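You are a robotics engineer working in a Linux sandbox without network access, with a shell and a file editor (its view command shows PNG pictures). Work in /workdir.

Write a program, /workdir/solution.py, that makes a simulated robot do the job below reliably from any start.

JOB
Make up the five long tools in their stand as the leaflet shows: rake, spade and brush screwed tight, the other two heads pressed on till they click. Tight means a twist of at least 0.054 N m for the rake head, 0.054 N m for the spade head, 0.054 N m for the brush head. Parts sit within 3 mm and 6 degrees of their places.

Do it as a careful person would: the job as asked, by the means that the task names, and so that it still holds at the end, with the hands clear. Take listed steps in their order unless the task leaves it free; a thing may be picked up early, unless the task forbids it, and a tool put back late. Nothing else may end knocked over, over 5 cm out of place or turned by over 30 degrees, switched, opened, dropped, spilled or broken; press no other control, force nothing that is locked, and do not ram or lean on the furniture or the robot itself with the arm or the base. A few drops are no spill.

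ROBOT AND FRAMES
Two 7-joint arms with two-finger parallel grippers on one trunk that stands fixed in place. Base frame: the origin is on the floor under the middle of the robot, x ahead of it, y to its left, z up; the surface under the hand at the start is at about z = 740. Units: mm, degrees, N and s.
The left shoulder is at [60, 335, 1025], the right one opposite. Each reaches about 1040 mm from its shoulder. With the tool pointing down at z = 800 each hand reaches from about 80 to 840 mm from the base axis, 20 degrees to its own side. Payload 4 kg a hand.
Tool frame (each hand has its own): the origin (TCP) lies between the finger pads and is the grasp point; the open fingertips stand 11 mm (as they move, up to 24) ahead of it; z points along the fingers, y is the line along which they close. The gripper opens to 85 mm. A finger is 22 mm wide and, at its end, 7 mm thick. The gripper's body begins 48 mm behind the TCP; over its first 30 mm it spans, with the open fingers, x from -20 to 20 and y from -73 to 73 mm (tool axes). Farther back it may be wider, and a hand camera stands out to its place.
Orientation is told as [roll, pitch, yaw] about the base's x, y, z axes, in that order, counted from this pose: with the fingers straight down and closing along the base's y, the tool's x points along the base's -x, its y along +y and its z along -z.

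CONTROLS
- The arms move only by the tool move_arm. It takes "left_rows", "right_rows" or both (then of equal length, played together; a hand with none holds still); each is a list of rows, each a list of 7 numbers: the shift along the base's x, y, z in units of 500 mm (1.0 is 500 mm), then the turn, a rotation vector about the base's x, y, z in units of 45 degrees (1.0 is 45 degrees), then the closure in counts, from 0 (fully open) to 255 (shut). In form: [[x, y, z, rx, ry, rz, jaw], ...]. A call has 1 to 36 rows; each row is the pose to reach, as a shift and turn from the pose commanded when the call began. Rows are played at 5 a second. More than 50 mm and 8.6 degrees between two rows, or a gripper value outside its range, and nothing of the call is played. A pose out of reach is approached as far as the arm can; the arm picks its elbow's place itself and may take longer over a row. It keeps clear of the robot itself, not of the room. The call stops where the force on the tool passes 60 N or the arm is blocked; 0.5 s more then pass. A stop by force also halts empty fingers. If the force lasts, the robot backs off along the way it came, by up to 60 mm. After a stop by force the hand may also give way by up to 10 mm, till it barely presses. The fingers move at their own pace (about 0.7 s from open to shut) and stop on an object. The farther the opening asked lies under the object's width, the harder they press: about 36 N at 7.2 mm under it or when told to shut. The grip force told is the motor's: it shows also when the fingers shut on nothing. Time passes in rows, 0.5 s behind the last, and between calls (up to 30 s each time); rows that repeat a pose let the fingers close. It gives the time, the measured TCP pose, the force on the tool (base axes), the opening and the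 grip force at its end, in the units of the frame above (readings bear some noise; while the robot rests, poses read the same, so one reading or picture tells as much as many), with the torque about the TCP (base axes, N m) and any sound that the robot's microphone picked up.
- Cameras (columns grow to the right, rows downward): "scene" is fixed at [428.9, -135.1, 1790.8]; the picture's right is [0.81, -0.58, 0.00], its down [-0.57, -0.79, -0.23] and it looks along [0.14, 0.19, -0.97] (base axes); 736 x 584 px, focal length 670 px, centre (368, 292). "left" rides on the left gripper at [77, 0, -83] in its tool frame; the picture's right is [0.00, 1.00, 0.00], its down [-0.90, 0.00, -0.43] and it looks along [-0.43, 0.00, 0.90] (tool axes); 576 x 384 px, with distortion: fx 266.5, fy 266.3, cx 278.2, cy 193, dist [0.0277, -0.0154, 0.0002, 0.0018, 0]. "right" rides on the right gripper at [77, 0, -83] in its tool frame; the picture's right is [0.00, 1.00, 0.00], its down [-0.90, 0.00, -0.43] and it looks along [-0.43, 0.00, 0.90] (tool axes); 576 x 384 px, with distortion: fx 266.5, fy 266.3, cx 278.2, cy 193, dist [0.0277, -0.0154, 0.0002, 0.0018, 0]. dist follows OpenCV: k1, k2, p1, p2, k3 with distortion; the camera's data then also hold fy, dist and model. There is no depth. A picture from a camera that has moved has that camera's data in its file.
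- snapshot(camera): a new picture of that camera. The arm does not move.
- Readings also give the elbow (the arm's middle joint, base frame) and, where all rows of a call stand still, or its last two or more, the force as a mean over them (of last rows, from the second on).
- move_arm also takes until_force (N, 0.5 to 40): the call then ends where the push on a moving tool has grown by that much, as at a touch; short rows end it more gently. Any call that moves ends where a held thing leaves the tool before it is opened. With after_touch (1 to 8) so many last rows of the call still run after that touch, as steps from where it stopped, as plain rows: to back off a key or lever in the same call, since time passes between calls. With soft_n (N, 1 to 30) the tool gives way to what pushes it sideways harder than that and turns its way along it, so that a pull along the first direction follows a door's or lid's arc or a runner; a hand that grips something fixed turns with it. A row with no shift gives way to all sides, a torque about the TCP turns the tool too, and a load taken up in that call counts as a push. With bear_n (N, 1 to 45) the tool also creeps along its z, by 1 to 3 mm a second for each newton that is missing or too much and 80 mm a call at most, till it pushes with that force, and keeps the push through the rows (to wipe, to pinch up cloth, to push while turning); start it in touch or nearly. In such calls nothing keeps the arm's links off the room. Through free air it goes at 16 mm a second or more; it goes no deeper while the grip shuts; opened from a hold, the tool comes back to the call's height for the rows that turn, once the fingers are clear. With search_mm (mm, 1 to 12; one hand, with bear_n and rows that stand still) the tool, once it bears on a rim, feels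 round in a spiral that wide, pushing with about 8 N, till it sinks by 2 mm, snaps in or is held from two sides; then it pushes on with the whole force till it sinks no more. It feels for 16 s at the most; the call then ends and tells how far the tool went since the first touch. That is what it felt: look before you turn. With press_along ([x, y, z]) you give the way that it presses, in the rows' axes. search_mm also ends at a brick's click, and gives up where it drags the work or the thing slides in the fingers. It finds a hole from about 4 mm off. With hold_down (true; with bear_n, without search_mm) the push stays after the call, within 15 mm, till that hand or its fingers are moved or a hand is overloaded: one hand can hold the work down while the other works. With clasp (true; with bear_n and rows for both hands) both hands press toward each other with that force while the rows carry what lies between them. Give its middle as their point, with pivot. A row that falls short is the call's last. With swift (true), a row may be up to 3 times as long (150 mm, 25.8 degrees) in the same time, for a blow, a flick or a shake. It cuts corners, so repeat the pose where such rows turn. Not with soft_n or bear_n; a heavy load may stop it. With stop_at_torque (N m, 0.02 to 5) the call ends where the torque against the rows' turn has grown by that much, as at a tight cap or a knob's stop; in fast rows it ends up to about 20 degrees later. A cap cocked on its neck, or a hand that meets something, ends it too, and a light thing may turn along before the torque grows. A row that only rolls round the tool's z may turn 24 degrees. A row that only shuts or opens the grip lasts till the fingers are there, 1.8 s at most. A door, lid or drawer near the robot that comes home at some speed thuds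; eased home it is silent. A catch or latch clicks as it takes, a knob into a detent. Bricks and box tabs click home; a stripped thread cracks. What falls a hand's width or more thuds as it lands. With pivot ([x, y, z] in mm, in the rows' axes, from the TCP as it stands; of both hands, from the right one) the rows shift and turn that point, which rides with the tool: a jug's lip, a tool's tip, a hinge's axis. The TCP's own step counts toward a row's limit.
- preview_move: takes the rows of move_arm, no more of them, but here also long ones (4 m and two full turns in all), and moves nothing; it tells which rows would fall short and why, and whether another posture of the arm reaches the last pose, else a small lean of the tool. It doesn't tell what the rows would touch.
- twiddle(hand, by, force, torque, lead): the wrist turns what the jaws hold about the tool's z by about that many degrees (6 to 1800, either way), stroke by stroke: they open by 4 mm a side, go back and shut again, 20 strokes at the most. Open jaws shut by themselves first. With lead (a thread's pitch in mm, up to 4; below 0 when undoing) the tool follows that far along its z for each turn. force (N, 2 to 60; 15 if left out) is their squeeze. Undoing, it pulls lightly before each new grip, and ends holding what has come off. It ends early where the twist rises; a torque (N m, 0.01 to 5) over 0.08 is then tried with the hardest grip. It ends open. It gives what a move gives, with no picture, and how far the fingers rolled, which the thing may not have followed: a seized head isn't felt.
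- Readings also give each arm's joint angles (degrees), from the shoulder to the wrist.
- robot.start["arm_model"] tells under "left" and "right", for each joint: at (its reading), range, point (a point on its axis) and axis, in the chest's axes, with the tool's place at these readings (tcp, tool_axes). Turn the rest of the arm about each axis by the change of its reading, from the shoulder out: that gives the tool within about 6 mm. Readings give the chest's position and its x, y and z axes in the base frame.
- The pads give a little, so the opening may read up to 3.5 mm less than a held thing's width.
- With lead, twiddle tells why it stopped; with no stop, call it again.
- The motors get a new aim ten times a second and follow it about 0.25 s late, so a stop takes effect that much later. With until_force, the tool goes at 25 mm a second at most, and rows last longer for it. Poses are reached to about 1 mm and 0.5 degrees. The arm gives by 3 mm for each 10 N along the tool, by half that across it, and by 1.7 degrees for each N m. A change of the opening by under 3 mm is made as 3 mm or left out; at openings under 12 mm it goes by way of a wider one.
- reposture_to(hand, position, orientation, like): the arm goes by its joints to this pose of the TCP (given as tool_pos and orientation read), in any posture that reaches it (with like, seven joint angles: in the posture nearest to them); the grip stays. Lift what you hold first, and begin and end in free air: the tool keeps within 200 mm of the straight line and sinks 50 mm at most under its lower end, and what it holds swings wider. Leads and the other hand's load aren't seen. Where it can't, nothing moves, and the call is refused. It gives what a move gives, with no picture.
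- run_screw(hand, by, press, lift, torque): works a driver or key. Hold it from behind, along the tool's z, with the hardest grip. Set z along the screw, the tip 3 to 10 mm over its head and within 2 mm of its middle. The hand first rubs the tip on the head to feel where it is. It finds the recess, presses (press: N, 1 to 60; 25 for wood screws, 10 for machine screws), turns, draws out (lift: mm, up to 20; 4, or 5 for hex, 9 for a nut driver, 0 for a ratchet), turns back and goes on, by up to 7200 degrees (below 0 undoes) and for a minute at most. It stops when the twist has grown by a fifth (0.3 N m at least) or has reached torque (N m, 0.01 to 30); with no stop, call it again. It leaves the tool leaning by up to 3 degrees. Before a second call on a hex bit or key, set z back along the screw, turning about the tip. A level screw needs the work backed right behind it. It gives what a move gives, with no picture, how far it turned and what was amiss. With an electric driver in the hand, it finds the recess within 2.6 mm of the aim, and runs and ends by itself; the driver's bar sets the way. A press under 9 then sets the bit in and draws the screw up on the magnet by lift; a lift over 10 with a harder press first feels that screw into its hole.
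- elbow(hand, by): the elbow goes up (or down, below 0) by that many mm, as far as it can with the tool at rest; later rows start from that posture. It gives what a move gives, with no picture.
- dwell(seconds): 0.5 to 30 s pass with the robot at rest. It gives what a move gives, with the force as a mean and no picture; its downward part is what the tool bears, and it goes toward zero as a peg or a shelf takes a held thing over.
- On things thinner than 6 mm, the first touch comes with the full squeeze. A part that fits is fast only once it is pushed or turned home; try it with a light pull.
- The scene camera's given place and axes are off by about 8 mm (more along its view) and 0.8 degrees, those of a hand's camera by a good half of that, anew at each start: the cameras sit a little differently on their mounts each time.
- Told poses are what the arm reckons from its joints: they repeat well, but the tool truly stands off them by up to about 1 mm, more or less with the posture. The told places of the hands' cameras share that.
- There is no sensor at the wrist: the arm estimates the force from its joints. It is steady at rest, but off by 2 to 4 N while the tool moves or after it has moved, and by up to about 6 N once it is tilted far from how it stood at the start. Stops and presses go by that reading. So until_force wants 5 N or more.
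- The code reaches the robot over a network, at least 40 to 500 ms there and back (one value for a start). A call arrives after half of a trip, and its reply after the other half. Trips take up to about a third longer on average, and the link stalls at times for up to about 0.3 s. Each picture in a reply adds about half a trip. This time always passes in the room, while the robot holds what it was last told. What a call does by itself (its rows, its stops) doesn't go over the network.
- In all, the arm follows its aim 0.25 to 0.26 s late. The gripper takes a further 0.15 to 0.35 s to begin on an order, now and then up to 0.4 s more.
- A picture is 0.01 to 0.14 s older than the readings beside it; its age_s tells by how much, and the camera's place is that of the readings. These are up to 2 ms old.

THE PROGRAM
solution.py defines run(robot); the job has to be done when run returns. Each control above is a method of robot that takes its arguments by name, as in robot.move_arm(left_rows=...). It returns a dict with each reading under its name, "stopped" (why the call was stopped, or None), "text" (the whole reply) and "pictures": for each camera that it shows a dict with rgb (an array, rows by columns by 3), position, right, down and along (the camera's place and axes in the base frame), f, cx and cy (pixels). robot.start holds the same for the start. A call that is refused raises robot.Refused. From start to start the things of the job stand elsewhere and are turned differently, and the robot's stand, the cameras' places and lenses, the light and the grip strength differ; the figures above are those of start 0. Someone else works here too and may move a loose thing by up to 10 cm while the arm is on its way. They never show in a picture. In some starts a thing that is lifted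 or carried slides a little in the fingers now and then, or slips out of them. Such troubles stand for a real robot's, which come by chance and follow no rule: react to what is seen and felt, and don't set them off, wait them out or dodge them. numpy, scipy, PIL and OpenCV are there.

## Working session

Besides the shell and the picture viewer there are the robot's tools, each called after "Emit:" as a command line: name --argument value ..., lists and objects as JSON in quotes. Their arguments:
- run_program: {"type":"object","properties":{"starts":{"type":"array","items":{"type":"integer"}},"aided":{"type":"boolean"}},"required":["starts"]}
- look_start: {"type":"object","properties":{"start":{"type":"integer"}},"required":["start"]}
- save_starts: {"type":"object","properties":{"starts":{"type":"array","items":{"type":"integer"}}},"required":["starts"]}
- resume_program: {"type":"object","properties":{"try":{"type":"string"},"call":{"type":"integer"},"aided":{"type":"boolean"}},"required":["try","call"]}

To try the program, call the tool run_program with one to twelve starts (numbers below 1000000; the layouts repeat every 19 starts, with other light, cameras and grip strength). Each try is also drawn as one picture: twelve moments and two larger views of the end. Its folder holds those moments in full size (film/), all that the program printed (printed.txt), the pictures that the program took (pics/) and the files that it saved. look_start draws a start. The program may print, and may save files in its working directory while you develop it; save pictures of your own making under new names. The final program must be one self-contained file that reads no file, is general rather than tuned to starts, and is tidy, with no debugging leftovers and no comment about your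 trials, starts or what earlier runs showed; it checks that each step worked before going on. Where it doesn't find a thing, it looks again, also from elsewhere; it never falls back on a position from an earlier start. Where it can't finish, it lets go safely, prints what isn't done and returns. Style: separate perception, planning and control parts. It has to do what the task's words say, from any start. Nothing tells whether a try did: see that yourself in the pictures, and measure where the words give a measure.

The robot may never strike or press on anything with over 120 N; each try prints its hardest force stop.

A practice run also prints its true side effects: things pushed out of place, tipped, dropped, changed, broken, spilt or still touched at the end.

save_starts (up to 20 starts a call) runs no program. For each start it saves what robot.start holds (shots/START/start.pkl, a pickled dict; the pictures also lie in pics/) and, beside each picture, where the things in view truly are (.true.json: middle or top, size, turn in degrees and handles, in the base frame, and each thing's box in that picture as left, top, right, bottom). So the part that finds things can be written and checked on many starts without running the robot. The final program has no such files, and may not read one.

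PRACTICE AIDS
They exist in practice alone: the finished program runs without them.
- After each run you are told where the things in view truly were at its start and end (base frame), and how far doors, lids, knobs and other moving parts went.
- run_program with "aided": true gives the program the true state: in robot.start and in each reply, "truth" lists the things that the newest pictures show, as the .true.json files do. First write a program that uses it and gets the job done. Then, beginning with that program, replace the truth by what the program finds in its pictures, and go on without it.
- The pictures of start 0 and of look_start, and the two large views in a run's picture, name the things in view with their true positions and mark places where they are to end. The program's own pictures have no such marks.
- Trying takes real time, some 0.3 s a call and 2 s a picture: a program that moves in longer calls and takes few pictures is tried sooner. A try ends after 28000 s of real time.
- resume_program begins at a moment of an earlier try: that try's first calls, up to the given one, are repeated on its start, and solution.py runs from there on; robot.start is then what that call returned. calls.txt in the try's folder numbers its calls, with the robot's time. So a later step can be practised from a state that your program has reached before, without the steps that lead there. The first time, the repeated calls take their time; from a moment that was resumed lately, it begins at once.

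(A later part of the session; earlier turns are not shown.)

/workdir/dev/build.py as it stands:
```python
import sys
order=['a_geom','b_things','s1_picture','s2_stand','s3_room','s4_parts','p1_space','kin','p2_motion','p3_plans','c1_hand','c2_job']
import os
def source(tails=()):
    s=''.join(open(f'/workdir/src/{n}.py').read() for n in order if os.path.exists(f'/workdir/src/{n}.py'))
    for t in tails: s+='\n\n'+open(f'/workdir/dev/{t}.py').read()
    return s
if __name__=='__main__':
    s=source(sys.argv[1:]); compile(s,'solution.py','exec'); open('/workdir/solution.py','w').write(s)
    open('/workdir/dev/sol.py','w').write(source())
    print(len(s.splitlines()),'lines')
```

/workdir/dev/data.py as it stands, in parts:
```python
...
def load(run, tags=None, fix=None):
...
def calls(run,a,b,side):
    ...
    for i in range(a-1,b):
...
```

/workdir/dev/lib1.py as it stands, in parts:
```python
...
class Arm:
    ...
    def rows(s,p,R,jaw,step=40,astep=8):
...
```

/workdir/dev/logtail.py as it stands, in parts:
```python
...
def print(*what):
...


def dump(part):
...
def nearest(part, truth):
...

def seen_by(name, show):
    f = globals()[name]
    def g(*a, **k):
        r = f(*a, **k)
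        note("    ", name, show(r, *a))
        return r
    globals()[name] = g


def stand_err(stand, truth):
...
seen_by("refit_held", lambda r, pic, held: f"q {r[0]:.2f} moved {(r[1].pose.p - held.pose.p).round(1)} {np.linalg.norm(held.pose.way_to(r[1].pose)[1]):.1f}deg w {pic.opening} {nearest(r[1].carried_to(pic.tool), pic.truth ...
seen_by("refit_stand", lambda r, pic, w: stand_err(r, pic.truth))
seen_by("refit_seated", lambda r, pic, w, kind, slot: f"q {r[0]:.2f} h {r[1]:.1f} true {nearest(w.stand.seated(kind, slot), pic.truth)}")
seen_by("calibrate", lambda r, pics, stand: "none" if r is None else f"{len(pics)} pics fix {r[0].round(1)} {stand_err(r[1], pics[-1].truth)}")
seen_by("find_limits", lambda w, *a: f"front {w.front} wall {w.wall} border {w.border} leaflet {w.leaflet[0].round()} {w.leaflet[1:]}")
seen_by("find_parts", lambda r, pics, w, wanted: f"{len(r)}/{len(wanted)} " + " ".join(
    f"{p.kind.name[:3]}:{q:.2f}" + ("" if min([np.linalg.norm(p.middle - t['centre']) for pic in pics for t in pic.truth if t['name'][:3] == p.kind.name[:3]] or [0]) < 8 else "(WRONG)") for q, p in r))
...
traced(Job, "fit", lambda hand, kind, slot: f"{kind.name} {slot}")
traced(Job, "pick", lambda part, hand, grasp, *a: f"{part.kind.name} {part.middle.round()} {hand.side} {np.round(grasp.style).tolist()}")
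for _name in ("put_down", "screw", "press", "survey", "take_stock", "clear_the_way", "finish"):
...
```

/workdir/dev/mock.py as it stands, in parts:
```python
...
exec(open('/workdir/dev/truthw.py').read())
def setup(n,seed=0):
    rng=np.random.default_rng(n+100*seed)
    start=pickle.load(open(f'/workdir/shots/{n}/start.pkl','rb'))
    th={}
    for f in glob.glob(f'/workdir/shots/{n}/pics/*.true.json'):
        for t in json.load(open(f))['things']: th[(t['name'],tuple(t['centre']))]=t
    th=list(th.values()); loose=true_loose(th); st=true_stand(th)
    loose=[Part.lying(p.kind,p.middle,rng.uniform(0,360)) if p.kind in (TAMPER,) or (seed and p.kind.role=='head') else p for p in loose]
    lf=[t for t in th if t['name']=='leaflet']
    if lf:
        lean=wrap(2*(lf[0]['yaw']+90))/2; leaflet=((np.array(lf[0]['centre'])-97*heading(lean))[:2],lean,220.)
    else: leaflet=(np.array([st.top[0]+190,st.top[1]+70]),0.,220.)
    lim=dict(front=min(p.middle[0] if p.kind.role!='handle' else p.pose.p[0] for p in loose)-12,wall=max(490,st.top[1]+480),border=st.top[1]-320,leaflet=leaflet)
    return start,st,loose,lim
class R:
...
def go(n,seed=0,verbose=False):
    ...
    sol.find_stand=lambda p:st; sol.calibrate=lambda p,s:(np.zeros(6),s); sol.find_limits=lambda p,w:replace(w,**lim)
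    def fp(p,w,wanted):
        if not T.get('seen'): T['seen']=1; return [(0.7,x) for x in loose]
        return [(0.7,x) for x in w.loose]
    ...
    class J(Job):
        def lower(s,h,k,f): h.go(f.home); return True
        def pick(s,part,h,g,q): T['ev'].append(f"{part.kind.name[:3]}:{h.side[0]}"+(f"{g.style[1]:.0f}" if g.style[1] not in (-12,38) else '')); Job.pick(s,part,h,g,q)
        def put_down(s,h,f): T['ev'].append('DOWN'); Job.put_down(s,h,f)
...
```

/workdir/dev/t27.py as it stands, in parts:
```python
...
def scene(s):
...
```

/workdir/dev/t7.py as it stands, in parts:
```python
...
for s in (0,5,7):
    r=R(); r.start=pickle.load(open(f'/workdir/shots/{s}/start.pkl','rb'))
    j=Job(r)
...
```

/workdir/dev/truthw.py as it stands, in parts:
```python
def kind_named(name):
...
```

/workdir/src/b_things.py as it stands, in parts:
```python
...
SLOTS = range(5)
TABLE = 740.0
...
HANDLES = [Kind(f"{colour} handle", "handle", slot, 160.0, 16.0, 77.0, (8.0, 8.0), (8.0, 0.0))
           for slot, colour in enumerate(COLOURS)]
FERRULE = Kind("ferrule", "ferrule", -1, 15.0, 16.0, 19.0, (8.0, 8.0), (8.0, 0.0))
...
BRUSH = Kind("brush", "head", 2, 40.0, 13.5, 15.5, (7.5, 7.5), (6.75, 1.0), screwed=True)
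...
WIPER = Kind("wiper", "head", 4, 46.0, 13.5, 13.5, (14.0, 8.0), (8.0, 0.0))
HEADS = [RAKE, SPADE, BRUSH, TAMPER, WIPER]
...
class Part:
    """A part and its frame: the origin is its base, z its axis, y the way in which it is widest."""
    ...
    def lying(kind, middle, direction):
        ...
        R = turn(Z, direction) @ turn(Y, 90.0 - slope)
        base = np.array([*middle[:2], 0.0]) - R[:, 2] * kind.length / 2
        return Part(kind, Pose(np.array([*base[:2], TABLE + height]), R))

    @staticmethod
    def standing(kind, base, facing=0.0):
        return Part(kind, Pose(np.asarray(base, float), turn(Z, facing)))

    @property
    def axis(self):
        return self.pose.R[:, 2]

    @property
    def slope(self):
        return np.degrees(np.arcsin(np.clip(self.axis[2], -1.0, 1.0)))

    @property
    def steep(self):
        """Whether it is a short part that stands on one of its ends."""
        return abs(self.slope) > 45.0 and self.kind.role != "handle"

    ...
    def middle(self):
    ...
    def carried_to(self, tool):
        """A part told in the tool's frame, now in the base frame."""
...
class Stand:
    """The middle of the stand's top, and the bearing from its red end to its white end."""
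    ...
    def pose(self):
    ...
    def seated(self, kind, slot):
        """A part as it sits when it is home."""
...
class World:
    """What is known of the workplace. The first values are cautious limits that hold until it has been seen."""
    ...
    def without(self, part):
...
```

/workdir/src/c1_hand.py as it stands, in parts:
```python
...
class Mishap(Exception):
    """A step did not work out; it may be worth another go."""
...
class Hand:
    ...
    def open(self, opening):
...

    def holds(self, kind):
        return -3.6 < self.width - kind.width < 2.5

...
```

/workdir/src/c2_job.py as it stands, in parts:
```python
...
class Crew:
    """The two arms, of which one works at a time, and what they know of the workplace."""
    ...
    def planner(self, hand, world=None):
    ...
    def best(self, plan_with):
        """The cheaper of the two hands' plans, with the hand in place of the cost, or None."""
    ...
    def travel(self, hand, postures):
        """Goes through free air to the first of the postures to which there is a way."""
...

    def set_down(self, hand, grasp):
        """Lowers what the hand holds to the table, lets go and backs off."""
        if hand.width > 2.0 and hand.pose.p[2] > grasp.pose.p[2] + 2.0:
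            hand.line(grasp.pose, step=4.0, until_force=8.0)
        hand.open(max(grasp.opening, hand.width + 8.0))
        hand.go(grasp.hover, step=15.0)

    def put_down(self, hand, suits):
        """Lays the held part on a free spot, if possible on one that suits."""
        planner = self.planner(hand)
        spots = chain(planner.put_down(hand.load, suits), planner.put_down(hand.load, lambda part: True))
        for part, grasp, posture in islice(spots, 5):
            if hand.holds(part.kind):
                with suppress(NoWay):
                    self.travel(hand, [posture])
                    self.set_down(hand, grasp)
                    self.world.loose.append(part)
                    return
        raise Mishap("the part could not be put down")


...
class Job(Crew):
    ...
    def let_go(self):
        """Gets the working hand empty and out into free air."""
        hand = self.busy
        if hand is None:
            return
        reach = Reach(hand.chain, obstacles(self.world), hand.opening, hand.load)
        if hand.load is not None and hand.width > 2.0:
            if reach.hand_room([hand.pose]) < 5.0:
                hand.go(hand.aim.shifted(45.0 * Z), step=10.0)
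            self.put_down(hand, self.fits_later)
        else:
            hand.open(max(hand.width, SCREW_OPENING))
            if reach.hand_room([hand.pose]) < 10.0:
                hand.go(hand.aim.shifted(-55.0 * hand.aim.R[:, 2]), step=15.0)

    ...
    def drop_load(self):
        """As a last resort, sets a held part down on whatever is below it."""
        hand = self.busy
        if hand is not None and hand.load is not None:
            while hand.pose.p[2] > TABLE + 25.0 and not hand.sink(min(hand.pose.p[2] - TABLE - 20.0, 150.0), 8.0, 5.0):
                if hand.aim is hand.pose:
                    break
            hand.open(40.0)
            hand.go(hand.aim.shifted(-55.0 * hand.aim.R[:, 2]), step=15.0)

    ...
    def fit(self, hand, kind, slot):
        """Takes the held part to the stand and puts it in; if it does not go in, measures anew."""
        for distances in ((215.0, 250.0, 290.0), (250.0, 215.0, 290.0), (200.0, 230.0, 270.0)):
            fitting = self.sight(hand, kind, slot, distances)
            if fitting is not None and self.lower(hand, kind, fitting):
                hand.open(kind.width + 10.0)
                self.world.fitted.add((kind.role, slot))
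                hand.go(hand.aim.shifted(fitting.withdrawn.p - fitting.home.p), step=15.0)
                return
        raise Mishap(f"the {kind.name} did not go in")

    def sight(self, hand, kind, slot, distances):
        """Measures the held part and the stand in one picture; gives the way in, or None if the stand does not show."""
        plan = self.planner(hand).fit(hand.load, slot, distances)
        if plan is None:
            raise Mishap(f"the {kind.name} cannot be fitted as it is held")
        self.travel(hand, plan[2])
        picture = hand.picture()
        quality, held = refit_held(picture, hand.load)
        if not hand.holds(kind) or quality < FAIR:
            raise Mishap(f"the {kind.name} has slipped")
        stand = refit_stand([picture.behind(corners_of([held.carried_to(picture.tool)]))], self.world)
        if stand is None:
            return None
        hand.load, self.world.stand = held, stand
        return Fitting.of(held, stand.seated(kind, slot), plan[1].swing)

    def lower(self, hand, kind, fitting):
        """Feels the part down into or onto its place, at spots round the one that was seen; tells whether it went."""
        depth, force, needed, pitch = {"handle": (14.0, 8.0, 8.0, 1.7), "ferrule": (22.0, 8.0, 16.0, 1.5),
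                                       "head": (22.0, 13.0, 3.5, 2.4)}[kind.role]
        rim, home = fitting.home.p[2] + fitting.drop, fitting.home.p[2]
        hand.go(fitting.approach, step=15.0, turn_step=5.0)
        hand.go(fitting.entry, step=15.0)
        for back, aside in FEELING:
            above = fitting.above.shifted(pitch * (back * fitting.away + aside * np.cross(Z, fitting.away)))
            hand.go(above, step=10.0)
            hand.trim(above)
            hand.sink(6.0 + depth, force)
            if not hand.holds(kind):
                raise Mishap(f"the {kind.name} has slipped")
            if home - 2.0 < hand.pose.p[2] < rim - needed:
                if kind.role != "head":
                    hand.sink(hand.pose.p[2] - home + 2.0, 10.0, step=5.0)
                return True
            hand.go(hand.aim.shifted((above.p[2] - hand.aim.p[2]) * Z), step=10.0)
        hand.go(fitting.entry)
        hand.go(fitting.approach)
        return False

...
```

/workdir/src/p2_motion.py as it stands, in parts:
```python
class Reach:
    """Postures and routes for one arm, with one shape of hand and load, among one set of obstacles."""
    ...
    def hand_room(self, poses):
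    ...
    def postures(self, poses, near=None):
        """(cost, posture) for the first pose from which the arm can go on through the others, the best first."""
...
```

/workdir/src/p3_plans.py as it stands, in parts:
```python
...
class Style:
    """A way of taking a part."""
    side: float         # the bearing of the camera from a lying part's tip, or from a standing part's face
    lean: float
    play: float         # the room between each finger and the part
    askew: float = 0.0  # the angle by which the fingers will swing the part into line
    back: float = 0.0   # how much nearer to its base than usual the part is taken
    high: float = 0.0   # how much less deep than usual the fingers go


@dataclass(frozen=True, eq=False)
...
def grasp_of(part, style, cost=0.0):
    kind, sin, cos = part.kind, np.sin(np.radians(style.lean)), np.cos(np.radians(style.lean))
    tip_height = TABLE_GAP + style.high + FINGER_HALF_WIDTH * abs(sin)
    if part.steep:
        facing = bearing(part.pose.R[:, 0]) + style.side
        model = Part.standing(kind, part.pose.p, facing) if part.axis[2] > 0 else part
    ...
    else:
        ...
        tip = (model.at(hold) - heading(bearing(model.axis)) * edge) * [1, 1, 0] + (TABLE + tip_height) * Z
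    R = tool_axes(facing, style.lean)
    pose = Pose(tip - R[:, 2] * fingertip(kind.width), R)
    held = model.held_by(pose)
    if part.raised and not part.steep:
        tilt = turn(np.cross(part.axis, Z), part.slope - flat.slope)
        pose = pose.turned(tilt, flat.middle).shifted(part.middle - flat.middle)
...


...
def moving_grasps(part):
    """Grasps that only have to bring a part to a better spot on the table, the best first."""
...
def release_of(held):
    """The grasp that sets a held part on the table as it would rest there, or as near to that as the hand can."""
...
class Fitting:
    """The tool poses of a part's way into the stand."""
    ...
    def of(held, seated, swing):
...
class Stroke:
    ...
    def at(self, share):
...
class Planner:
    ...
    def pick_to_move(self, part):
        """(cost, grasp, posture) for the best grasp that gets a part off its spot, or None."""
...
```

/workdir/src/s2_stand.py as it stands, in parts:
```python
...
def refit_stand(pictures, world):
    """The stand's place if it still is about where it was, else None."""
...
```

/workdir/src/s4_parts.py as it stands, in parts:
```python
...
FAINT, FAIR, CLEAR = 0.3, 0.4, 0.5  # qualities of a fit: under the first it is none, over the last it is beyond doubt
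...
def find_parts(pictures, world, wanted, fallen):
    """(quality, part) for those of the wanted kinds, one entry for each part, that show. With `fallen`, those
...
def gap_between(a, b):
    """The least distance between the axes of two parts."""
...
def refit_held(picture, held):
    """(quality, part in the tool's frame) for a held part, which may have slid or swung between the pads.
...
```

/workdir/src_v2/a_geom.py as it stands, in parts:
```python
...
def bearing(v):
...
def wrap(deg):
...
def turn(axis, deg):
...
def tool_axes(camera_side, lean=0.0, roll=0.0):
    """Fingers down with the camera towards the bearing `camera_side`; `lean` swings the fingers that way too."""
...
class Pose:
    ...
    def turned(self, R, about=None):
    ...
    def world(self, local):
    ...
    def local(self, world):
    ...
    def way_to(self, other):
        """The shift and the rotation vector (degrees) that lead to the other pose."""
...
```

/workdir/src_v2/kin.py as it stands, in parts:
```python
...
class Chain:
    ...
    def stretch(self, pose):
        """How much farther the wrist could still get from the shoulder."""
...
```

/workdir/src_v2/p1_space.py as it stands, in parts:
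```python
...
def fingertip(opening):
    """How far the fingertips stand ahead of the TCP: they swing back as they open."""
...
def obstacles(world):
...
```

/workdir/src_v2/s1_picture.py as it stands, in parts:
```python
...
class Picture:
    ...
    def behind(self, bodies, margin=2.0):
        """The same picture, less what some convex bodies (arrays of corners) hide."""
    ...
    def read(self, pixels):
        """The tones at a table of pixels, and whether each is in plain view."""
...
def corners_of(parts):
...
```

```bash
cd /workdir/src; cat > ../dev/ed.py <<'EOF'
def sub(fn, old, new, count=1):
    s=open(fn).read()
    assert s.count(old)>=1, (fn, old[:60])
    if count==1: assert s.count(old)==1, (fn,'many',old[:60])
    open(fn,'w').write(s.replace(old,new))
def between(fn, a, b, new):
    s=open(fn).read(); i=s.index(a); j=s.index(b,i) if b else len(s)
    open(fn,'w').write(s[:i]+new+s[j:])
EOF
PYTHONPATH=../dev python - <<'EOF'
from ed import *
between('c2_job.py','        for part, grasp, posture in islice(spots, 5):','        raise Mishap("the part could not','''        for part, grasp, posture in islice(spots, 5):
            with suppress(NoWay):
                self.travel(hand, [posture])
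                if hand.empty:
                    raise Mishap(f"the {part.kind.name} has slipped out")
                self.set_down(hand, grasp)
                self.world.loose.append(part)
                return
''')
sub('c2_job.py','if hand.width > 2.0 and hand.pose.p[2]','if not hand.empty and hand.pose.p[2]')
sub('c2_job.py','if hand.load is not None and hand.width > 2.0:','if not hand.empty:')
sub('c2_job.py','if hand is not None and hand.load is not None:','if hand is not None and not hand.empty:')
sub('c1_hand.py','''    def holds(self, kind):''','''    @property
    def empty(self):
        return self.load is None or self.width < 2.0

    def holds(self, kind):''')
sub('c2_job.py','''    def set_down(self''','''    def check_hold(self, hand):
        """Sees how the held part sits in the fingers; gives the picture less what the part hides."""
        picture, kind = hand.picture(), hand.load.kind
        quality, held = refit_held(picture, hand.load)
        if not hand.holds(kind) or quality < FAIR:
            raise Mishap(f"the {kind.name} has slipped")
        hand.load = held
        return picture.behind(corners_of([held.carried_to(picture.tool)]))

    def set_down(self''')
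between('c2_job.py','        for distances in ((215.0','            fitting = self.sight','''        self.check_hold(hand)
        for distances in ((215.0, 250.0, 290.0), (250.0, 215.0, 290.0), (200.0, 230.0, 270.0), (230.0, 270.0, 200.0)):
''')
between('c2_job.py','    def sight(','    def lower(','''    def sight(self, hand, kind, slot, distances):
        """Measures the held part and the stand in one picture. Gives the way in, or None if the stand does not
        show or the part has slid so far that the way has to be planned anew."""
        planned, plan = hand.load, self.planner(hand).fit(hand.load, slot, distances)
        if plan is None:
            raise Mishap(f"the {kind.name} cannot be fitted as it is held")
        self.travel(hand, plan[2])
        stand = refit_stand([self.check_hold(hand)], self.world)
        if stand is None or np.linalg.norm(planned.pose.way_to(hand.load.pose), axis=1).max() > 10.0:
            return None
        self.world.stand = stand
        return Fitting.of(hand.load, stand.seated(kind, slot), plan[1].swing)

''')
import os; os.chdir('../dev')
sub('logtail.py','lambda r, pic, w: stand_err(r, pic.truth)','lambda r, pics, w: stand_err(r, [t for pic in pics for t in pic.truth])')
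sub('logtail.py','lambda r, pics, w, wanted: f','lambda r, pics, w, wanted, fallen: f')
sub('logtail.py','{np.round(grasp.style).tolist()}','{np.round(list(vars(grasp.style).values())).tolist()}')
sub('logtail.py','''true {nearest(w.stand.seated(kind, slot), pic.truth)}")''','''true {nearest(w.stand.seated(kind, slot), pic.truth)} {yaw_of(kind, pic.truth)}")''')
sub('logtail.py','def seen_by(','''def yaw_of(kind, truth):
    ts = {t["name"].split()[0]: t for t in truth}
    return f"yaw {wrap(2 * (ts[kind.name]['yaw'] - ts['tool']['yaw'])) / 2:.0f}" if kind.name in ts and "tool" in ts and kind.role == "head" else ""


def seen_by(''')
EOF
cd ../dev; python build.py; cat > mkworlds.py <<'EOF'
from data import *
W={}
for run in sorted(glob.glob('/workdir/runs/02[456]_start*')):
    n=int(run.split('start')[-1]); 
    try: S=pickle.load(open(run+'/calls.pkl','rb'))[1]
    except Exception as e: print(run,e); continue
    L=pickle.load(open(run+'/log.pkl','rb'))
    c=[s for s in S+L if len(s['loose'])==15]
    if c: W[n]=dict(stand=c[0]['stand'],limits=c[0]['limits'],loose=c[0]['loose'])
    else: print(run,'none',len(S),[len(s['loose']) for s in S][:3])
print(sorted(W))
for n in sorted(W):
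    w=W[n]; print(n,w['stand'][0].round(),round(w['stand'][1]),np.round(w['limits'][:3]),w['limits'][3][0].round(),np.round(w['limits'][3][1:]))
pickle.dump(W,open('worlds.pkl','wb'))
EOF
python mkworlds.py
```

```text
2095 lines
/workdir/runs/025_start7 none 0 []
[0, 1, 2, 3, 4, 5, 6, 7, 8, 9, 10, 11, 12, 13, 14, 15, 16, 17, 18]
0 [698. -34. 782.] -96 [ 419.  527. -338.] [868.  56.] [ -4. 220.]
1 [724.  23. 782.] -93 [ 367.  577. -294.] [829. -28.] [  9. 220.]
2 [715.  27. 782.] -103 [ 417.  527. -340.] [849. -44.] [  6. 220.]
3 [658.  61. 782.] -101 [ 367.  627. -270.] [803.  56.] [-15. 220.]
4 [710.  35. 782.] -90 [ 417.  527. -356.] [878. -98.] [ 11. 220.]
5 [734.  34. 782.] -91 [ 465.  577. -310.] [932.  20.] [ -3. 220.]
6 [715. 158. 782.] -91 [ 419.  675. -190.] [889. 130.] [ -2. 220.]
7 [799. -79. 782.] -87 [ 465.  477. -392.] [925. -16.] [  2. 220.]
8 [653. 168. 782.] -90 [ 369.  675. -190.] [817. 132.] [  9. 220.]
9 [642. -44. 782.] -91 [ 367.  527. -340.] [783.  78.] [ -4. 220.]
10 [696. 153. 782.] -89 [ 417.  677. -190.] [883. 130.] [ -4. 220.]
11 [691. 167. 782.] -94 [ 417.  677. -192.] [868.  70.] [  6. 220.]
12 [686.  85. 782.] -91 [ 419.  627. -242.] [854.  56.] [  8. 220.]
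13 [741.  59. 782.] 92 [ 465.  627. -242.] [917.  76.] [ 11. 220.]
14 [649.  60. 782.] -92 [ 367.  577. -292.] [803. 138.] [ -4. 220.]
15 [720.  13. 782.] -103 [ 417.  527. -340.] [862.  56.] [-13. 220.]
16 [649.  43. 782.] -88 [ 369.  527. -340.] [835.  60.] [ -6. 220.]
17 [681. -62. 782.] -99 [ 367.  477. -392.] [803.   6.] [  1. 220.]
18 [657.  76. 782.] -90 [ 367.  577. -292.] [823. -10.] [ 12. 220.]
```

```bash
cd /workdir/dev; python - <<'EOF'
from ed import *
between('mock.py','def setup','class R','''WORLDS=pickle.load(open('/workdir/dev/worlds.pkl','rb'))
def undump(d): return Part([k for k in HANDLES+HEADS+[FERRULE] if k.name==d[0]][0], Pose(d[1], d[2]))
def setup(n,seed=0):
    rng=np.random.default_rng(n+100*seed); w=WORLDS[n]
    start=pickle.load(open(f'/workdir/shots/{n}/start.pkl','rb'))
    st=Stand(*w['stand']); loose=[undump(d) for d in w['loose']]; lim=dict(zip(('front','wall','border','leaflet'),w['limits']))
    if seed:   # shuffle the small parts among their places and turn them anyhow
        small=[p for p in loose if p.kind.role!='handle']; places=[small[i].middle for i in rng.permutation(len(small))]
        loose=[p for p in loose if p.kind.role=='handle']+[Part.standing(FERRULE,[*m[:2],TABLE]) if p.kind is FERRULE else Part.lying(p.kind,m,rng.uniform(0,360)) for p,m in zip(small,places)]
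    return start,st,loose,lim
''')
sub('mock.py','def fp(p,w,wanted):','def fp(p,w,wanted,fallen):')
sub('mock.py','''(f"{g.style[1]:.0f}" if g.style[1] not in (-12,38) else '')); Job.pick(s,part,h,g,q)''','''(f"{g.style.lean:.0f}" if g.style.lean not in (-12,38) else '')); return Job.pick(s,part,h,g,q)''')
EOF
(python mock.py 0 0 1 2 3 4 5 6 7 8 9 > m1.txt 2>&1 &) ; python mock.py 0 10 11 12 13 14 15 16 17 18 > m2.txt 2>&1; sleep 20; cat m1.txt m2.txt
```

```text
0 15 sim 1103 cpu 14 red:l yel:l gre:l blu:l whi:l fer:l fer:l fer:l fer:l fer:l rak:r scr:r60 spa:r scr:r55 bru:r scr:r55 tam:r wip:r OK
1 15 sim 1070 cpu 14 red:l yel:l gre:l blu:l whi:l fer:l fer:l fer:l fer:l fer:l rak:l scr:l80 spa:l scr:l55 bru:l scr:l55 tam:r wip:r OK
2 15 sim 1083 cpu 16 red:r yel:r gre:r blu:r whi:r fer:r46 fer:r fer:r fer:r fer:r rak:r scr:l80 spa:r scr:r50 bru:r scr:r55 tam:r wip:r OK
3 15 sim 1112 cpu 17 red:r yel:r-5 gre:r blu:r whi:r fer:r46 fer:r fer:r fer:r fer:r46 rak:r scr:l80 spa:r scr:r50 bru:r scr:r55 tam:r wip:r OK
4 15 sim 1165 cpu 15 tam:l DOWN wip:l DOWN red:r yel:l gre:r blu:r whi:r fer:r fer:r46 fer:r fer:r fer:r rak:r scr:r55 spa:r scr:r55 bru:r scr:r55 tam:l wip:l OK
5 15 sim 1136 cpu 13 rak:r DOWN red:r yel:l gre:l-5 blu:l whi:l fer:l fer:l fer:l fer:l fer:l rak:r scr:l80 spa:r-5 scr:r55 bru:r scr:r55 tam:r wip:r OK
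6 15 sim 1150 cpu 15 wip:r12 DOWN red:r yel:l gre:l blu:l whi:l fer:l fer:l fer:l fer:l fer:l rak:r scr:l80 spa:l-5 scr:l55 bru:l scr:l55 tam:l wip:l OK
7 15 sim 1107 cpu 20 red:r yel:l gre:r blu:r whi:r fer:r fer:r fer:r fer:r fer:r rak:r scr:r65 spa:r scr:r55 bru:r scr:r55 tam:r wip:r OK
8 15 sim 1195 cpu 17 yel:l DOWN red:r yel:r gre:r blu:r-5 whi:r fer:l fer:l46 fer:l fer:l fer:l rak:r scr:r35 spa:r scr:r45 bru:r scr:r55 tam:r wip:r OK
9 15 sim 1129 cpu 15 tam:r25 DOWN red:l yel:l gre:l-5 blu:l whi:l fer:l33 fer:l fer:l fer:l fer:l rak:r scr:r70 spa:r scr:r55 bru:r scr:r55 tam:r wip:r-5 OK
10 15 sim 1224 cpu 18 fer:l25 DOWN fer:l25 DOWN spa:r DOWN red:r yel:l gre:l blu:l whi:l fer:l fer:l fer:l fer:l fer:l rak:r-5 scr:l80 spa:r scr:r45 bru:r scr:r55 tam:r wip:r OK
11 15 sim 1276 cpu 30 yel:l DOWN tam:r12 DOWN wip:l25 DOWN red:r-19 gre:r blu:l whi:l yel:l12 DOWN yel:r-5 fer:l fer:l fer:l fer:l fer:l rak:r scr:l80 spa:r-5 scr:r40 bru:r-5 scr:r50 tam:r wip:l OK
12 15 sim 1418 cpu 21 red:r yel:l gre:l blu:l whi:l fer:l33 fer:l fer:l fer:l fer:l rak:l scr:l80 spa:r scr:r55 bru:r-5 scr:r55 tam:r !no hand can get at the wiper. !no hand can get at the wiper. !no hand can get at the wiper. !no hand can get at the wiper. !no hand can get at the wiper. !no hand can get at the wiper. !no hand can get at the wiper. !
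13 15 sim 1158 cpu 13 rak:l DOWN red:l yel:l gre:l blu:l whi:l fer:l fer:l fer:l fer:l fer:l rak:l scr:l65 spa:l scr:l55 bru:r scr:l55 tam:r wip:r OK
14 15 sim 1120 cpu 15 red:r yel:r-5 gre:r blu:r whi:r fer:l fer:l fer:l fer:l fer:l rak:r scr:r55 spa:r scr:r55 bru:r scr:r55 tam:r wip:r OK
15 15 sim 1127 cpu 14 rak:r12 DOWN red:l yel:l gre:r blu:r whi:r fer:r46 fer:r fer:r fer:r fer:r rak:r scr:l80 spa:l scr:l55 bru:r scr:r55 tam:r wip:r OK
16 15 sim 1105 cpu 16 red:r yel:r gre:r blu:r whi:r fer:r fer:r46 fer:r fer:r fer:r rak:r scr:r60 spa:r scr:r55 bru:r scr:r55 tam:r wip:r OK
17 15 sim 1086 cpu 13 red:l yel:l gre:l blu:l whi:l fer:l fer:l fer:l fer:l fer:l rak:r scr:r60 spa:r scr:r55 bru:r scr:r55 tam:r wip:r OK
18 15 sim 1113 cpu 14 red:r yel:l gre:l blu:l whi:l fer:l fer:l fer:l fer:l fer:l rak:r scr:r50 spa:r scr:r55 bru:r scr:r55 tam:r wip:r OK
```

```bash
cd /workdir/dev; (python mock.py 1 0 1 2 3 4 5 6 7 8 9 10 11 12 13 14 15 16 17 18 > m1.txt 2>&1 &); cat > t30.py <<'EOF'
from mock import *
from collections import Counter
n,seed,name=int(sys.argv[1]),int(sys.argv[2]),sys.argv[3]
start,st,loose,lim=setup(n,seed); robot=R(); robot.start=start
c=Crew(robot); c.world=World(stand=st,loose=loose,**lim)
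for h in c.hands: h.q=c.rests[h]
part=[p for p in loose if p.kind.name.startswith(name)][0]
print(part.middle.round(),bearing(part.axis),'stand',st.top,st.yaw,lim, [(p.kind.name,p.middle.round()) for p in loose if p is not part and gap_between(p,part)<90])
for h in c.hands:
    pl=c.planner(h); rows=[]
    for g in moving_grasps(part):
        poses=[g.hover,g.pose,g.lifted]; s=min(h.chain.stretch(p) for p in poses)
        reach=pl.reach(g.opening,world=c.world.without(part))
        ps=between(g.hover,g.pose,7)+between(g.pose,g.lifted,4)
        room=reach.hand_room(ps)
        B=obstacles(c.world.without(part))+pl.others
        worst=int(np.argmin([Reach(h.chain,[b],g.opening).hand_room(ps) for b in B]))
        rows.append((min(room,s-10),round(room,1),round(s),worst,len(reach.postures(poses)),list(vars(g.style).values())))
    for r in sorted(rows,key=lambda r:-r[0])[:5]: print(h.side,r[1:])
EOF
python t30.py 12 0 wip
```

```text
[773. -10. 748.] -56.409764676140135 stand [686.3307958   84.84172813 782.        ] -91.22121099963955 {'front': np.float64(419.0), 'wall': np.float64(627.0), 'border': np.float64(-242.0), 'leaflet': (array([854.34453242,  56.        ]), np.float64(7.5), 220.0)} []
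left (1.4, 24, 28, 36, [0.0, 12.0, 6.0, 30.0, 0.0, 0.0])
left (1.4, 24, 28, 34, [180.0, -12.0, 6.0, 30.0, 0.0, 0.0])
left (0.4, 13, 28, 40, [0.0, 12.0, 6.0, 0.0, 0.0, 0.0])
left (0.4, 13, 28, 40, [180.0, -12.0, 6.0, 0.0, 0.0, 0.0])
left (0.3, 21, 28, 32, [0.0, 12.0, 6.0, 15.0, 0.0, 0.0])
right (-1.0, 26, 28, 40, [0.0, 25.0, 6.0, 30.0, 0.0, 0.0])
right (-3.5, 26, 28, 40, [0.0, 25.0, 11.0, 30.0, 0.0, 0.0])
right (-4.3, 8, 28, 0, [180.0, 52.0, 6.0, -30.0, 0.0, 0.0])
right (0.6, 6, 28, 0, [180.0, 38.0, 6.0, -30.0, 0.0, 0.0])
right (-4.6, 6, 28, 0, [180.0, 38.0, 11.0, -30.0, 0.0, 0.0])
```

Emit:
look_start --start 12

```text
time_s: 0.0
left_tool_pos: [418.1, 191.4, 1083.1]
left_orientation: [0.0, 0.0, 0.0]
left_wrist_force: [0.0, 0.0, 0.0]
left_torque: [0.0, 0.0, 0.0]
left_gripper_width: 85.3
left_grasp_force: 0.0
left_joint angles: [3.3, 11.3, -21.9, 87.9, 4.2, 81.6, 154.5]
left_elbow: [139.9, 331.0, 1438.0]
right_tool_pos: [435.8, -148.4, 1073.4]
right_orientation: [0.1, -0.1, -0.1]
right_wrist_force: [0.0, 0.0, 0.0]
right_torque: [0.0, 0.0, 0.0]
right_gripper_width: 85.3
right_grasp_force: 0.1
right_joint angles: [-4.4, 19.4, -42.6, 83.3, 13.1, 82.2, 141.6]
right_elbow: [195.1, -346.9, 1423.0]
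chest position: [-0.0, -0.0, 1024.7]
chest axes: [[1.0, 0.0, 0.0], [0.0, 1.0, 0.0], [0.0, 0.0, 1.0]]
pictures: runs/027_start12/pics/000_scene.png, runs/027_start12/pics/000_right.png, runs/027_start12/pics/000_left.png
```

View /workdir/runs/027_start12/pics/000_scene.png

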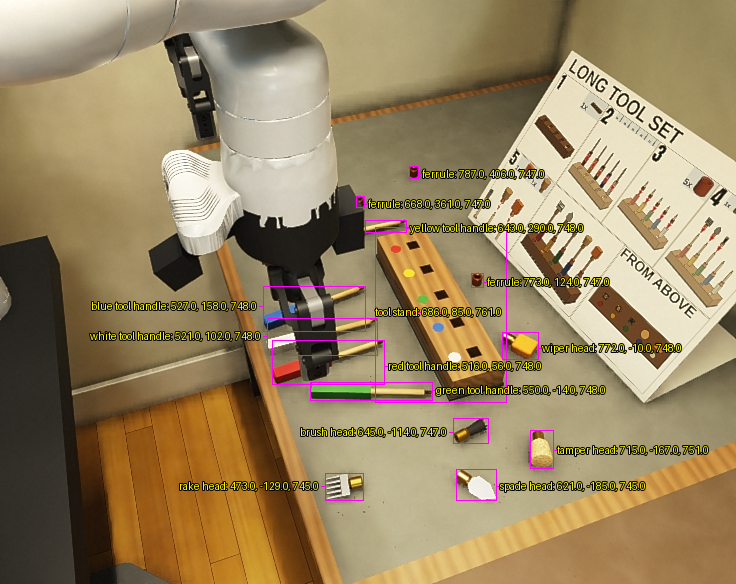

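```bash
cd /workdir/dev; python mock.py 2 0 1 2 3 4 5 6 7 8 9 10 11 12 13 14 15 16 17 18 > m2.txt 2>&1; sleep 5; grep -c OK m1.txt m2.txt; grep -E '!|UNREACH|NOSCREW|Trace' m1.txt m2.txt | cut -c1-260
```

```text
m1.txt:19
m2.txt:19
```

```bash
cd /workdir/src; PYTHONPATH=../dev python - <<'EOF'
from ed import *
sub('p3_plans.py','''    high: float = 0.0   # how much less deep than usual the fingers go
''','''    high: float = 0.0   # how much less deep than usual the fingers go
    roll: float = 0.0   # the hand's tilt towards one finger
''')
sub('p3_plans.py','''    R = tool_axes(facing, style.lean)
    pose = Pose(tip - R[:, 2] * fingertip(kind.width), R)
''','''    R = tool_axes(facing, style.lean)
    pose = Pose(tip - R[:, 2] * fingertip(kind.width), R)
    if style.roll:
        pose = pose.turned(turn(model.axis, style.roll), model.at(7.0))
''')
EOF
cd ../dev; python build.py; cat > t31.py <<'EOF'
from mock import *
from itertools import product
def grasps(part,highs,rolls,plays=(11.,6.)):
    styles = [(Style(side, lean, play, askew, 0., high, roll), abs(lean) / 4 + abs(askew) + 2 * (11.0 - play) + 5*high+abs(roll))
                  for lean in (12.0, -12.0, 25.0, 38.0, 52.0) for side in (0.0, 180.0) for play in plays
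                  for askew in (0.0, 15.0, -15.0, 30.0, -30.0) for high in highs for roll in rolls]
    return sorted((grasp_of(part, *style) for style in styles), key=lambda grasp: grasp.cost)
rng=np.random.default_rng(1); res=[]
allp=[(n,undump(d)) for n,w in WORLDS.items() for d in w['loose']]
D=[(Stand(*WORLDS[n]['stand']).pose.local(p.middle)[:2]*[1,np.sign(-WORLDS[n]['stand'][1])],p.middle[0],p.kind.name) for n,p in allp if p.kind.role!='handle']
B=[(round(d[1]),round(x),k[:3]) for d,x,k in D if abs(d[0])<150 and d[1]>0]
print('behind',sorted(B)); print('max x',max(x for _,x,_ in D))
cases=[(12,None)]+[(int(n),1) for n in rng.integers(0,19,60)]
for n,flag in cases:
    start,st,loose,lim=setup(n,0); robot=R(); robot.start=start
    if flag:
        x=st.top[0]+rng.uniform(85,125); 
        if x>855 or x>lim['leaflet'][0][0]-45: continue
        part=Part.lying(HEADS[rng.integers(5)],np.array([x,st.top[1]+rng.uniform(-150,150)]),rng.uniform(0,360))
        if abs(st.pose.local(part.middle)[1])<84: continue
    else: part=[p for p in loose if p.kind is WIPER][0]
    c=Crew(robot); c.world=World(stand=st,loose=[part],**lim)
    for h in c.hands: h.q=c.rests[h]
    row=[]
    for opts in (((0.,),(0.,)),((0.,2.),(0.,)),((0.,2.),(0.,12.,-12.)),((0.,2.),(0.,12.,-12.),(11.,6.,4.))):
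        G=grasps(part,*opts); ok=any(c.planner(h).pick(part,g) for g in G for h in c.hands); row.append(int(ok))
        if ok: break
    res.append(len(row) if row[-1] else 9)
    if len(row)>1: print(n,part.kind.name,part.middle.round(),round(bearing(part.axis)),row,flush=True)
print(np.unique(res,return_counts=True))
EOF
python t31.py
```

```text
2098 lines
behind [(83, 778, 'fer'), (84, 794, 'tam'), (85, 729, 'fer'), (86, 774, 'fer'), (87, 784, 'fer'), (89, 773, 'wip'), (91, 744, 'fer'), (98, 737, 'wip'), (102, 751, 'fer'), (111, 850, 'rak'), (135, 867, 'rak')]
max x 867.4171771697784
12 wiper [773. -10. 748.] -56 [0, 1]
5 wiper [827. 124. 748.] 69 [0, 0, 1]
10 wiper [782. 205. 748.] -29 [0, 0, 1]
10 spade [789. 122. 745.] 2 [0, 1]
15 brush [ 816. -105.  747.] -132 [0, 0, 0, 0]
3 tamper [758. -56. 751.] 73 [0, 0, 0, 0]
6 tamper [801. 156. 751.] -10 [0, 0, 0, 0]
(array([1, 2, 3, 9]), array([29,  2,  2,  3]))
```

```bash
cd /workdir/src; PYTHONPATH=../dev python - <<'EOF'
from ed import *
between('p3_plans.py','    highs = (2.0, 4.0) if part.raised','def release_of','''    spare = 2.0 if part.raised else 0.0     # its height is less well known
    if part.steep:
        leans = (12.0, -12.0, 25.0, 38.0, 52.0) if part.axis[2] > 0 else (-12.0, -25.0, -38.0)
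        styles = [Style(side, lean, play, high=spare + high) for lean in leans for side in np.arange(0.0, 360.0, 20.0)
                  for play, high in ((7.0, 0.0), (4.0, 0.0), (4.0, 2.0))]
    else:
        styles = [Style(side, lean, play, askew, back, spare + high, roll)
                  for lean in (12.0, -12.0, 25.0, 38.0, 52.0) for side in (0.0, 180.0) for askew in (0.0, 15.0, -15.0, 30.0, -30.0)
                  for play, high, roll in ((11.0, 0.0, 0.0), (6.0, 0.0, 0.0), (6.0, 2.0, 0.0), (5.0, 3.0, 12.0), (5.0, 3.0, -12.0))
                  for back in ((0.0, 20.0, 38.0) if part.kind.role == "handle" else (0.0,))]
    costs = [(abs(style.lean) + style.back) / 4 + abs(style.askew) + abs(style.roll) + 3 * (11.0 - style.play) + 5 * style.high
             for style in styles]
    return sorted(map(partial(grasp_of, part), styles, costs), key=lambda grasp: grasp.cost)


''')
EOF
cd ../dev; python build.py; python mock.py 0 12 4 11; cat > t32.py <<'EOF'
# fallen parts of the drop scenes: is there a grasp and a release?
from t27 import *
import mock
for s in (4,5,6,8,9,10,11):
    P,w,T=scene(s)
    found=find_parts(P,w,[kind_named(t['name']) for t in T],True)
    w.loose=[p for q,p in found]
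    start=pickle.load(open(f'/workdir/shots/{s}/start.pkl','rb')); robot=mock.R(); robot.start=start
    c=Job(robot); c.world=w
    for h in c.hands: h.q=c.rests[h]
    out=[]
    for t in T:
        cs=[(np.linalg.norm(p.middle-t['centre']),q,p) for q,p in found if p.kind is kind_named(t['name'])]
        d,q,p=min(cs,key=lambda x:x[0]) if cs else (999,0,None)
        if d>5: out.append(f"{t['name'][:3]}(z{t['centre'][2]-740:.0f},t{t['tilt']}):MISS{d:.0f}"); continue
        plan=c.best(lambda pl:pl.pick_to_move(p))
        if plan is None: out.append(f"{t['name'][:3]}(z{t['centre'][2]-740:.0f},t{t['tilt']}):NOGRASP"); continue
        if p.raised or d>3 or q<0.45:
            h,g,_=plan; r=release_of(g.held); pp=g.held.carried_to(r.pose)
            out.append(f"{t['name'][:3]}(z{t['centre'][2]-740:.0f},t{t['tilt']}):q{q:.2f} d{d:.0f} {np.round(list(vars(g.style).values())).astype(int).tolist()} err{np.linalg.norm(g.held.carried_to(g.pose).middle-p.middle):.0f} rel slope{pp.slope:.0f} z{pp.middle[2]-740:.0f}")
    print(s,len(T),' | '.join(out).replace(', ',','),flush=True)
EOF
python t32.py
```

```text
2100 lines
12 15 sim 1160 cpu 16 wip:l25 DOWN red:r yel:l gre:l blu:l whi:l fer:l33 fer:l fer:l fer:l fer:l rak:l scr:l80 spa:r scr:r55 bru:r-5 scr:r55 tam:r wip:l-5 OK
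4 15 sim 1165 cpu 16 tam:l DOWN wip:l DOWN red:r yel:l gre:r blu:r whi:r fer:r fer:r46 fer:r fer:r fer:r rak:r scr:r55 spa:r scr:r55 bru:r scr:r55 tam:l wip:l OK
11 15 sim 1276 cpu 30 yel:l DOWN tam:r12 DOWN wip:l25 DOWN red:r-19 gre:r blu:l whi:l yel:l12 DOWN yel:r-5 fer:l fer:l fer:l fer:l fer:l rak:r scr:l80 spa:r-5 scr:r40 bru:r-5 scr:r50 tam:r wip:l OK
4 12 yel(z41,t64):q0.57 d2 [0,-12,11,0,0,2,0] err0 rel slope0 z8 | fer(z7,t0):NOGRASP | spa(z10,t84):MISS5
5 12 red(z8,t90):MISS14 | fer(z8,t90):NOGRASP | bru(z7,t89):NOGRASP
6 13 red(z52,t55):q0.54 d2 [0,12,11,0,0,2,0] err0 rel slope0 z8 | spa(z55,t77):MISS999 | tam(z53,t83):q0.51 d3 [180,38,5,15,0,5,-12] err5 rel slope7 z11
8 12 fer(z7,t180):NOGRASP | tam(z12,t83):NOGRASP | wip(z23,t180):q0.55 d1 [180,-38,7,0,0,2,0] err0 rel slope0 z19
9 11 yel(z42,t63):q0.59 d1 [0,-12,11,0,0,2,0] err0 rel slope0 z8 | fer(z8,t90):MISS212 | rak(z9,t84):MISS999
Still running in the background as job /tmp/bash_jobs.1000/77ea75405afb (pid 5814).
```

```bash
cd /workdir/dev; sleep 120; tail -2 /tmp/bash_jobs.1000/77ea75405afb/stdout; cat > t33.py <<'EOF'
# which spots round the full stand have no grasp?
from mock import *
start,st,loose,lim=setup(16,0); robot=R(); robot.start=start
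c=Crew(robot); c.world=World(stand=st,loose=[],fitted={('handle',s) for s in SLOTS},**lim)
for h in c.hands: h.q=c.rests[h]
for name,mk in (('ferS',lambda m,d:Part.standing(FERRULE,[*m[:2],TABLE])),('ferL',lambda m,d:Part.lying(FERRULE,m,d)),('brush',lambda m,d:Part.lying(BRUSH,m,d))):
  for way in (-1,1):
    for gap in (9,16,24,34):
        row=''
        for d in ((0,) if name=='ferS' else (0,45,90) if name=='ferL' else (0,45,90,135,180)):
            g=gap+(14*abs(np.cos(np.radians(d))) if name=='brush' else 0)
            part=mk(st.top+[way*(40+g),20,0],d); c.world.loose=[part]
            row+='+' if c.best(lambda pl:pl.pick_to_move(part)) else '-'
        print(name,'front' if way<0 else 'back',gap,row,end=' | ',flush=True)
    print()
EOF
timeout 400 python t33.py
```

```text
9 11 yel(z42,t63):q0.59 d1 [0,-12,11,0,0,2,0] err0 rel slope0 z8 | fer(z8,t90):MISS212 | rak(z9,t84):MISS999
10 12 blu(z40,t65):q0.53 d2 [0,-12,11,0,20,2,0] err0 rel slope0 z8 | fer(z7,t0):MISS68 | rak(z10,t82):MISS5 | bru(z20,t180):q0.49 d2 [220,-12,7,0,0,2,0] err0 rel slope-24 z16
ferS front 9 - | ferS front 16 + | ferS front 24 + | ferS front 34 + | 
ferS back 9 - | ferS back 16 - | ferS back 24 - | ferS back 34 + | 
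ferL front 9 --- | ferL front 16 +-- | ferL front 24 +++ | ferL front 34 +++ | 
ferL back 9 --- | ferL back 16 --- | ferL back 24 --- | ferL back 34 +++ | 
brush front 9 ++--- | brush front 16 ++-++ | brush front 24 +++++ | brush front 34 +++++ | 
brush back 9 ---++ | brush back 16 ---++ | brush back 24 ---++ | brush back 34 +++++ | 
```

```bash
cd /workdir/dev; python build.py logtail
```

```text
2253 lines
```

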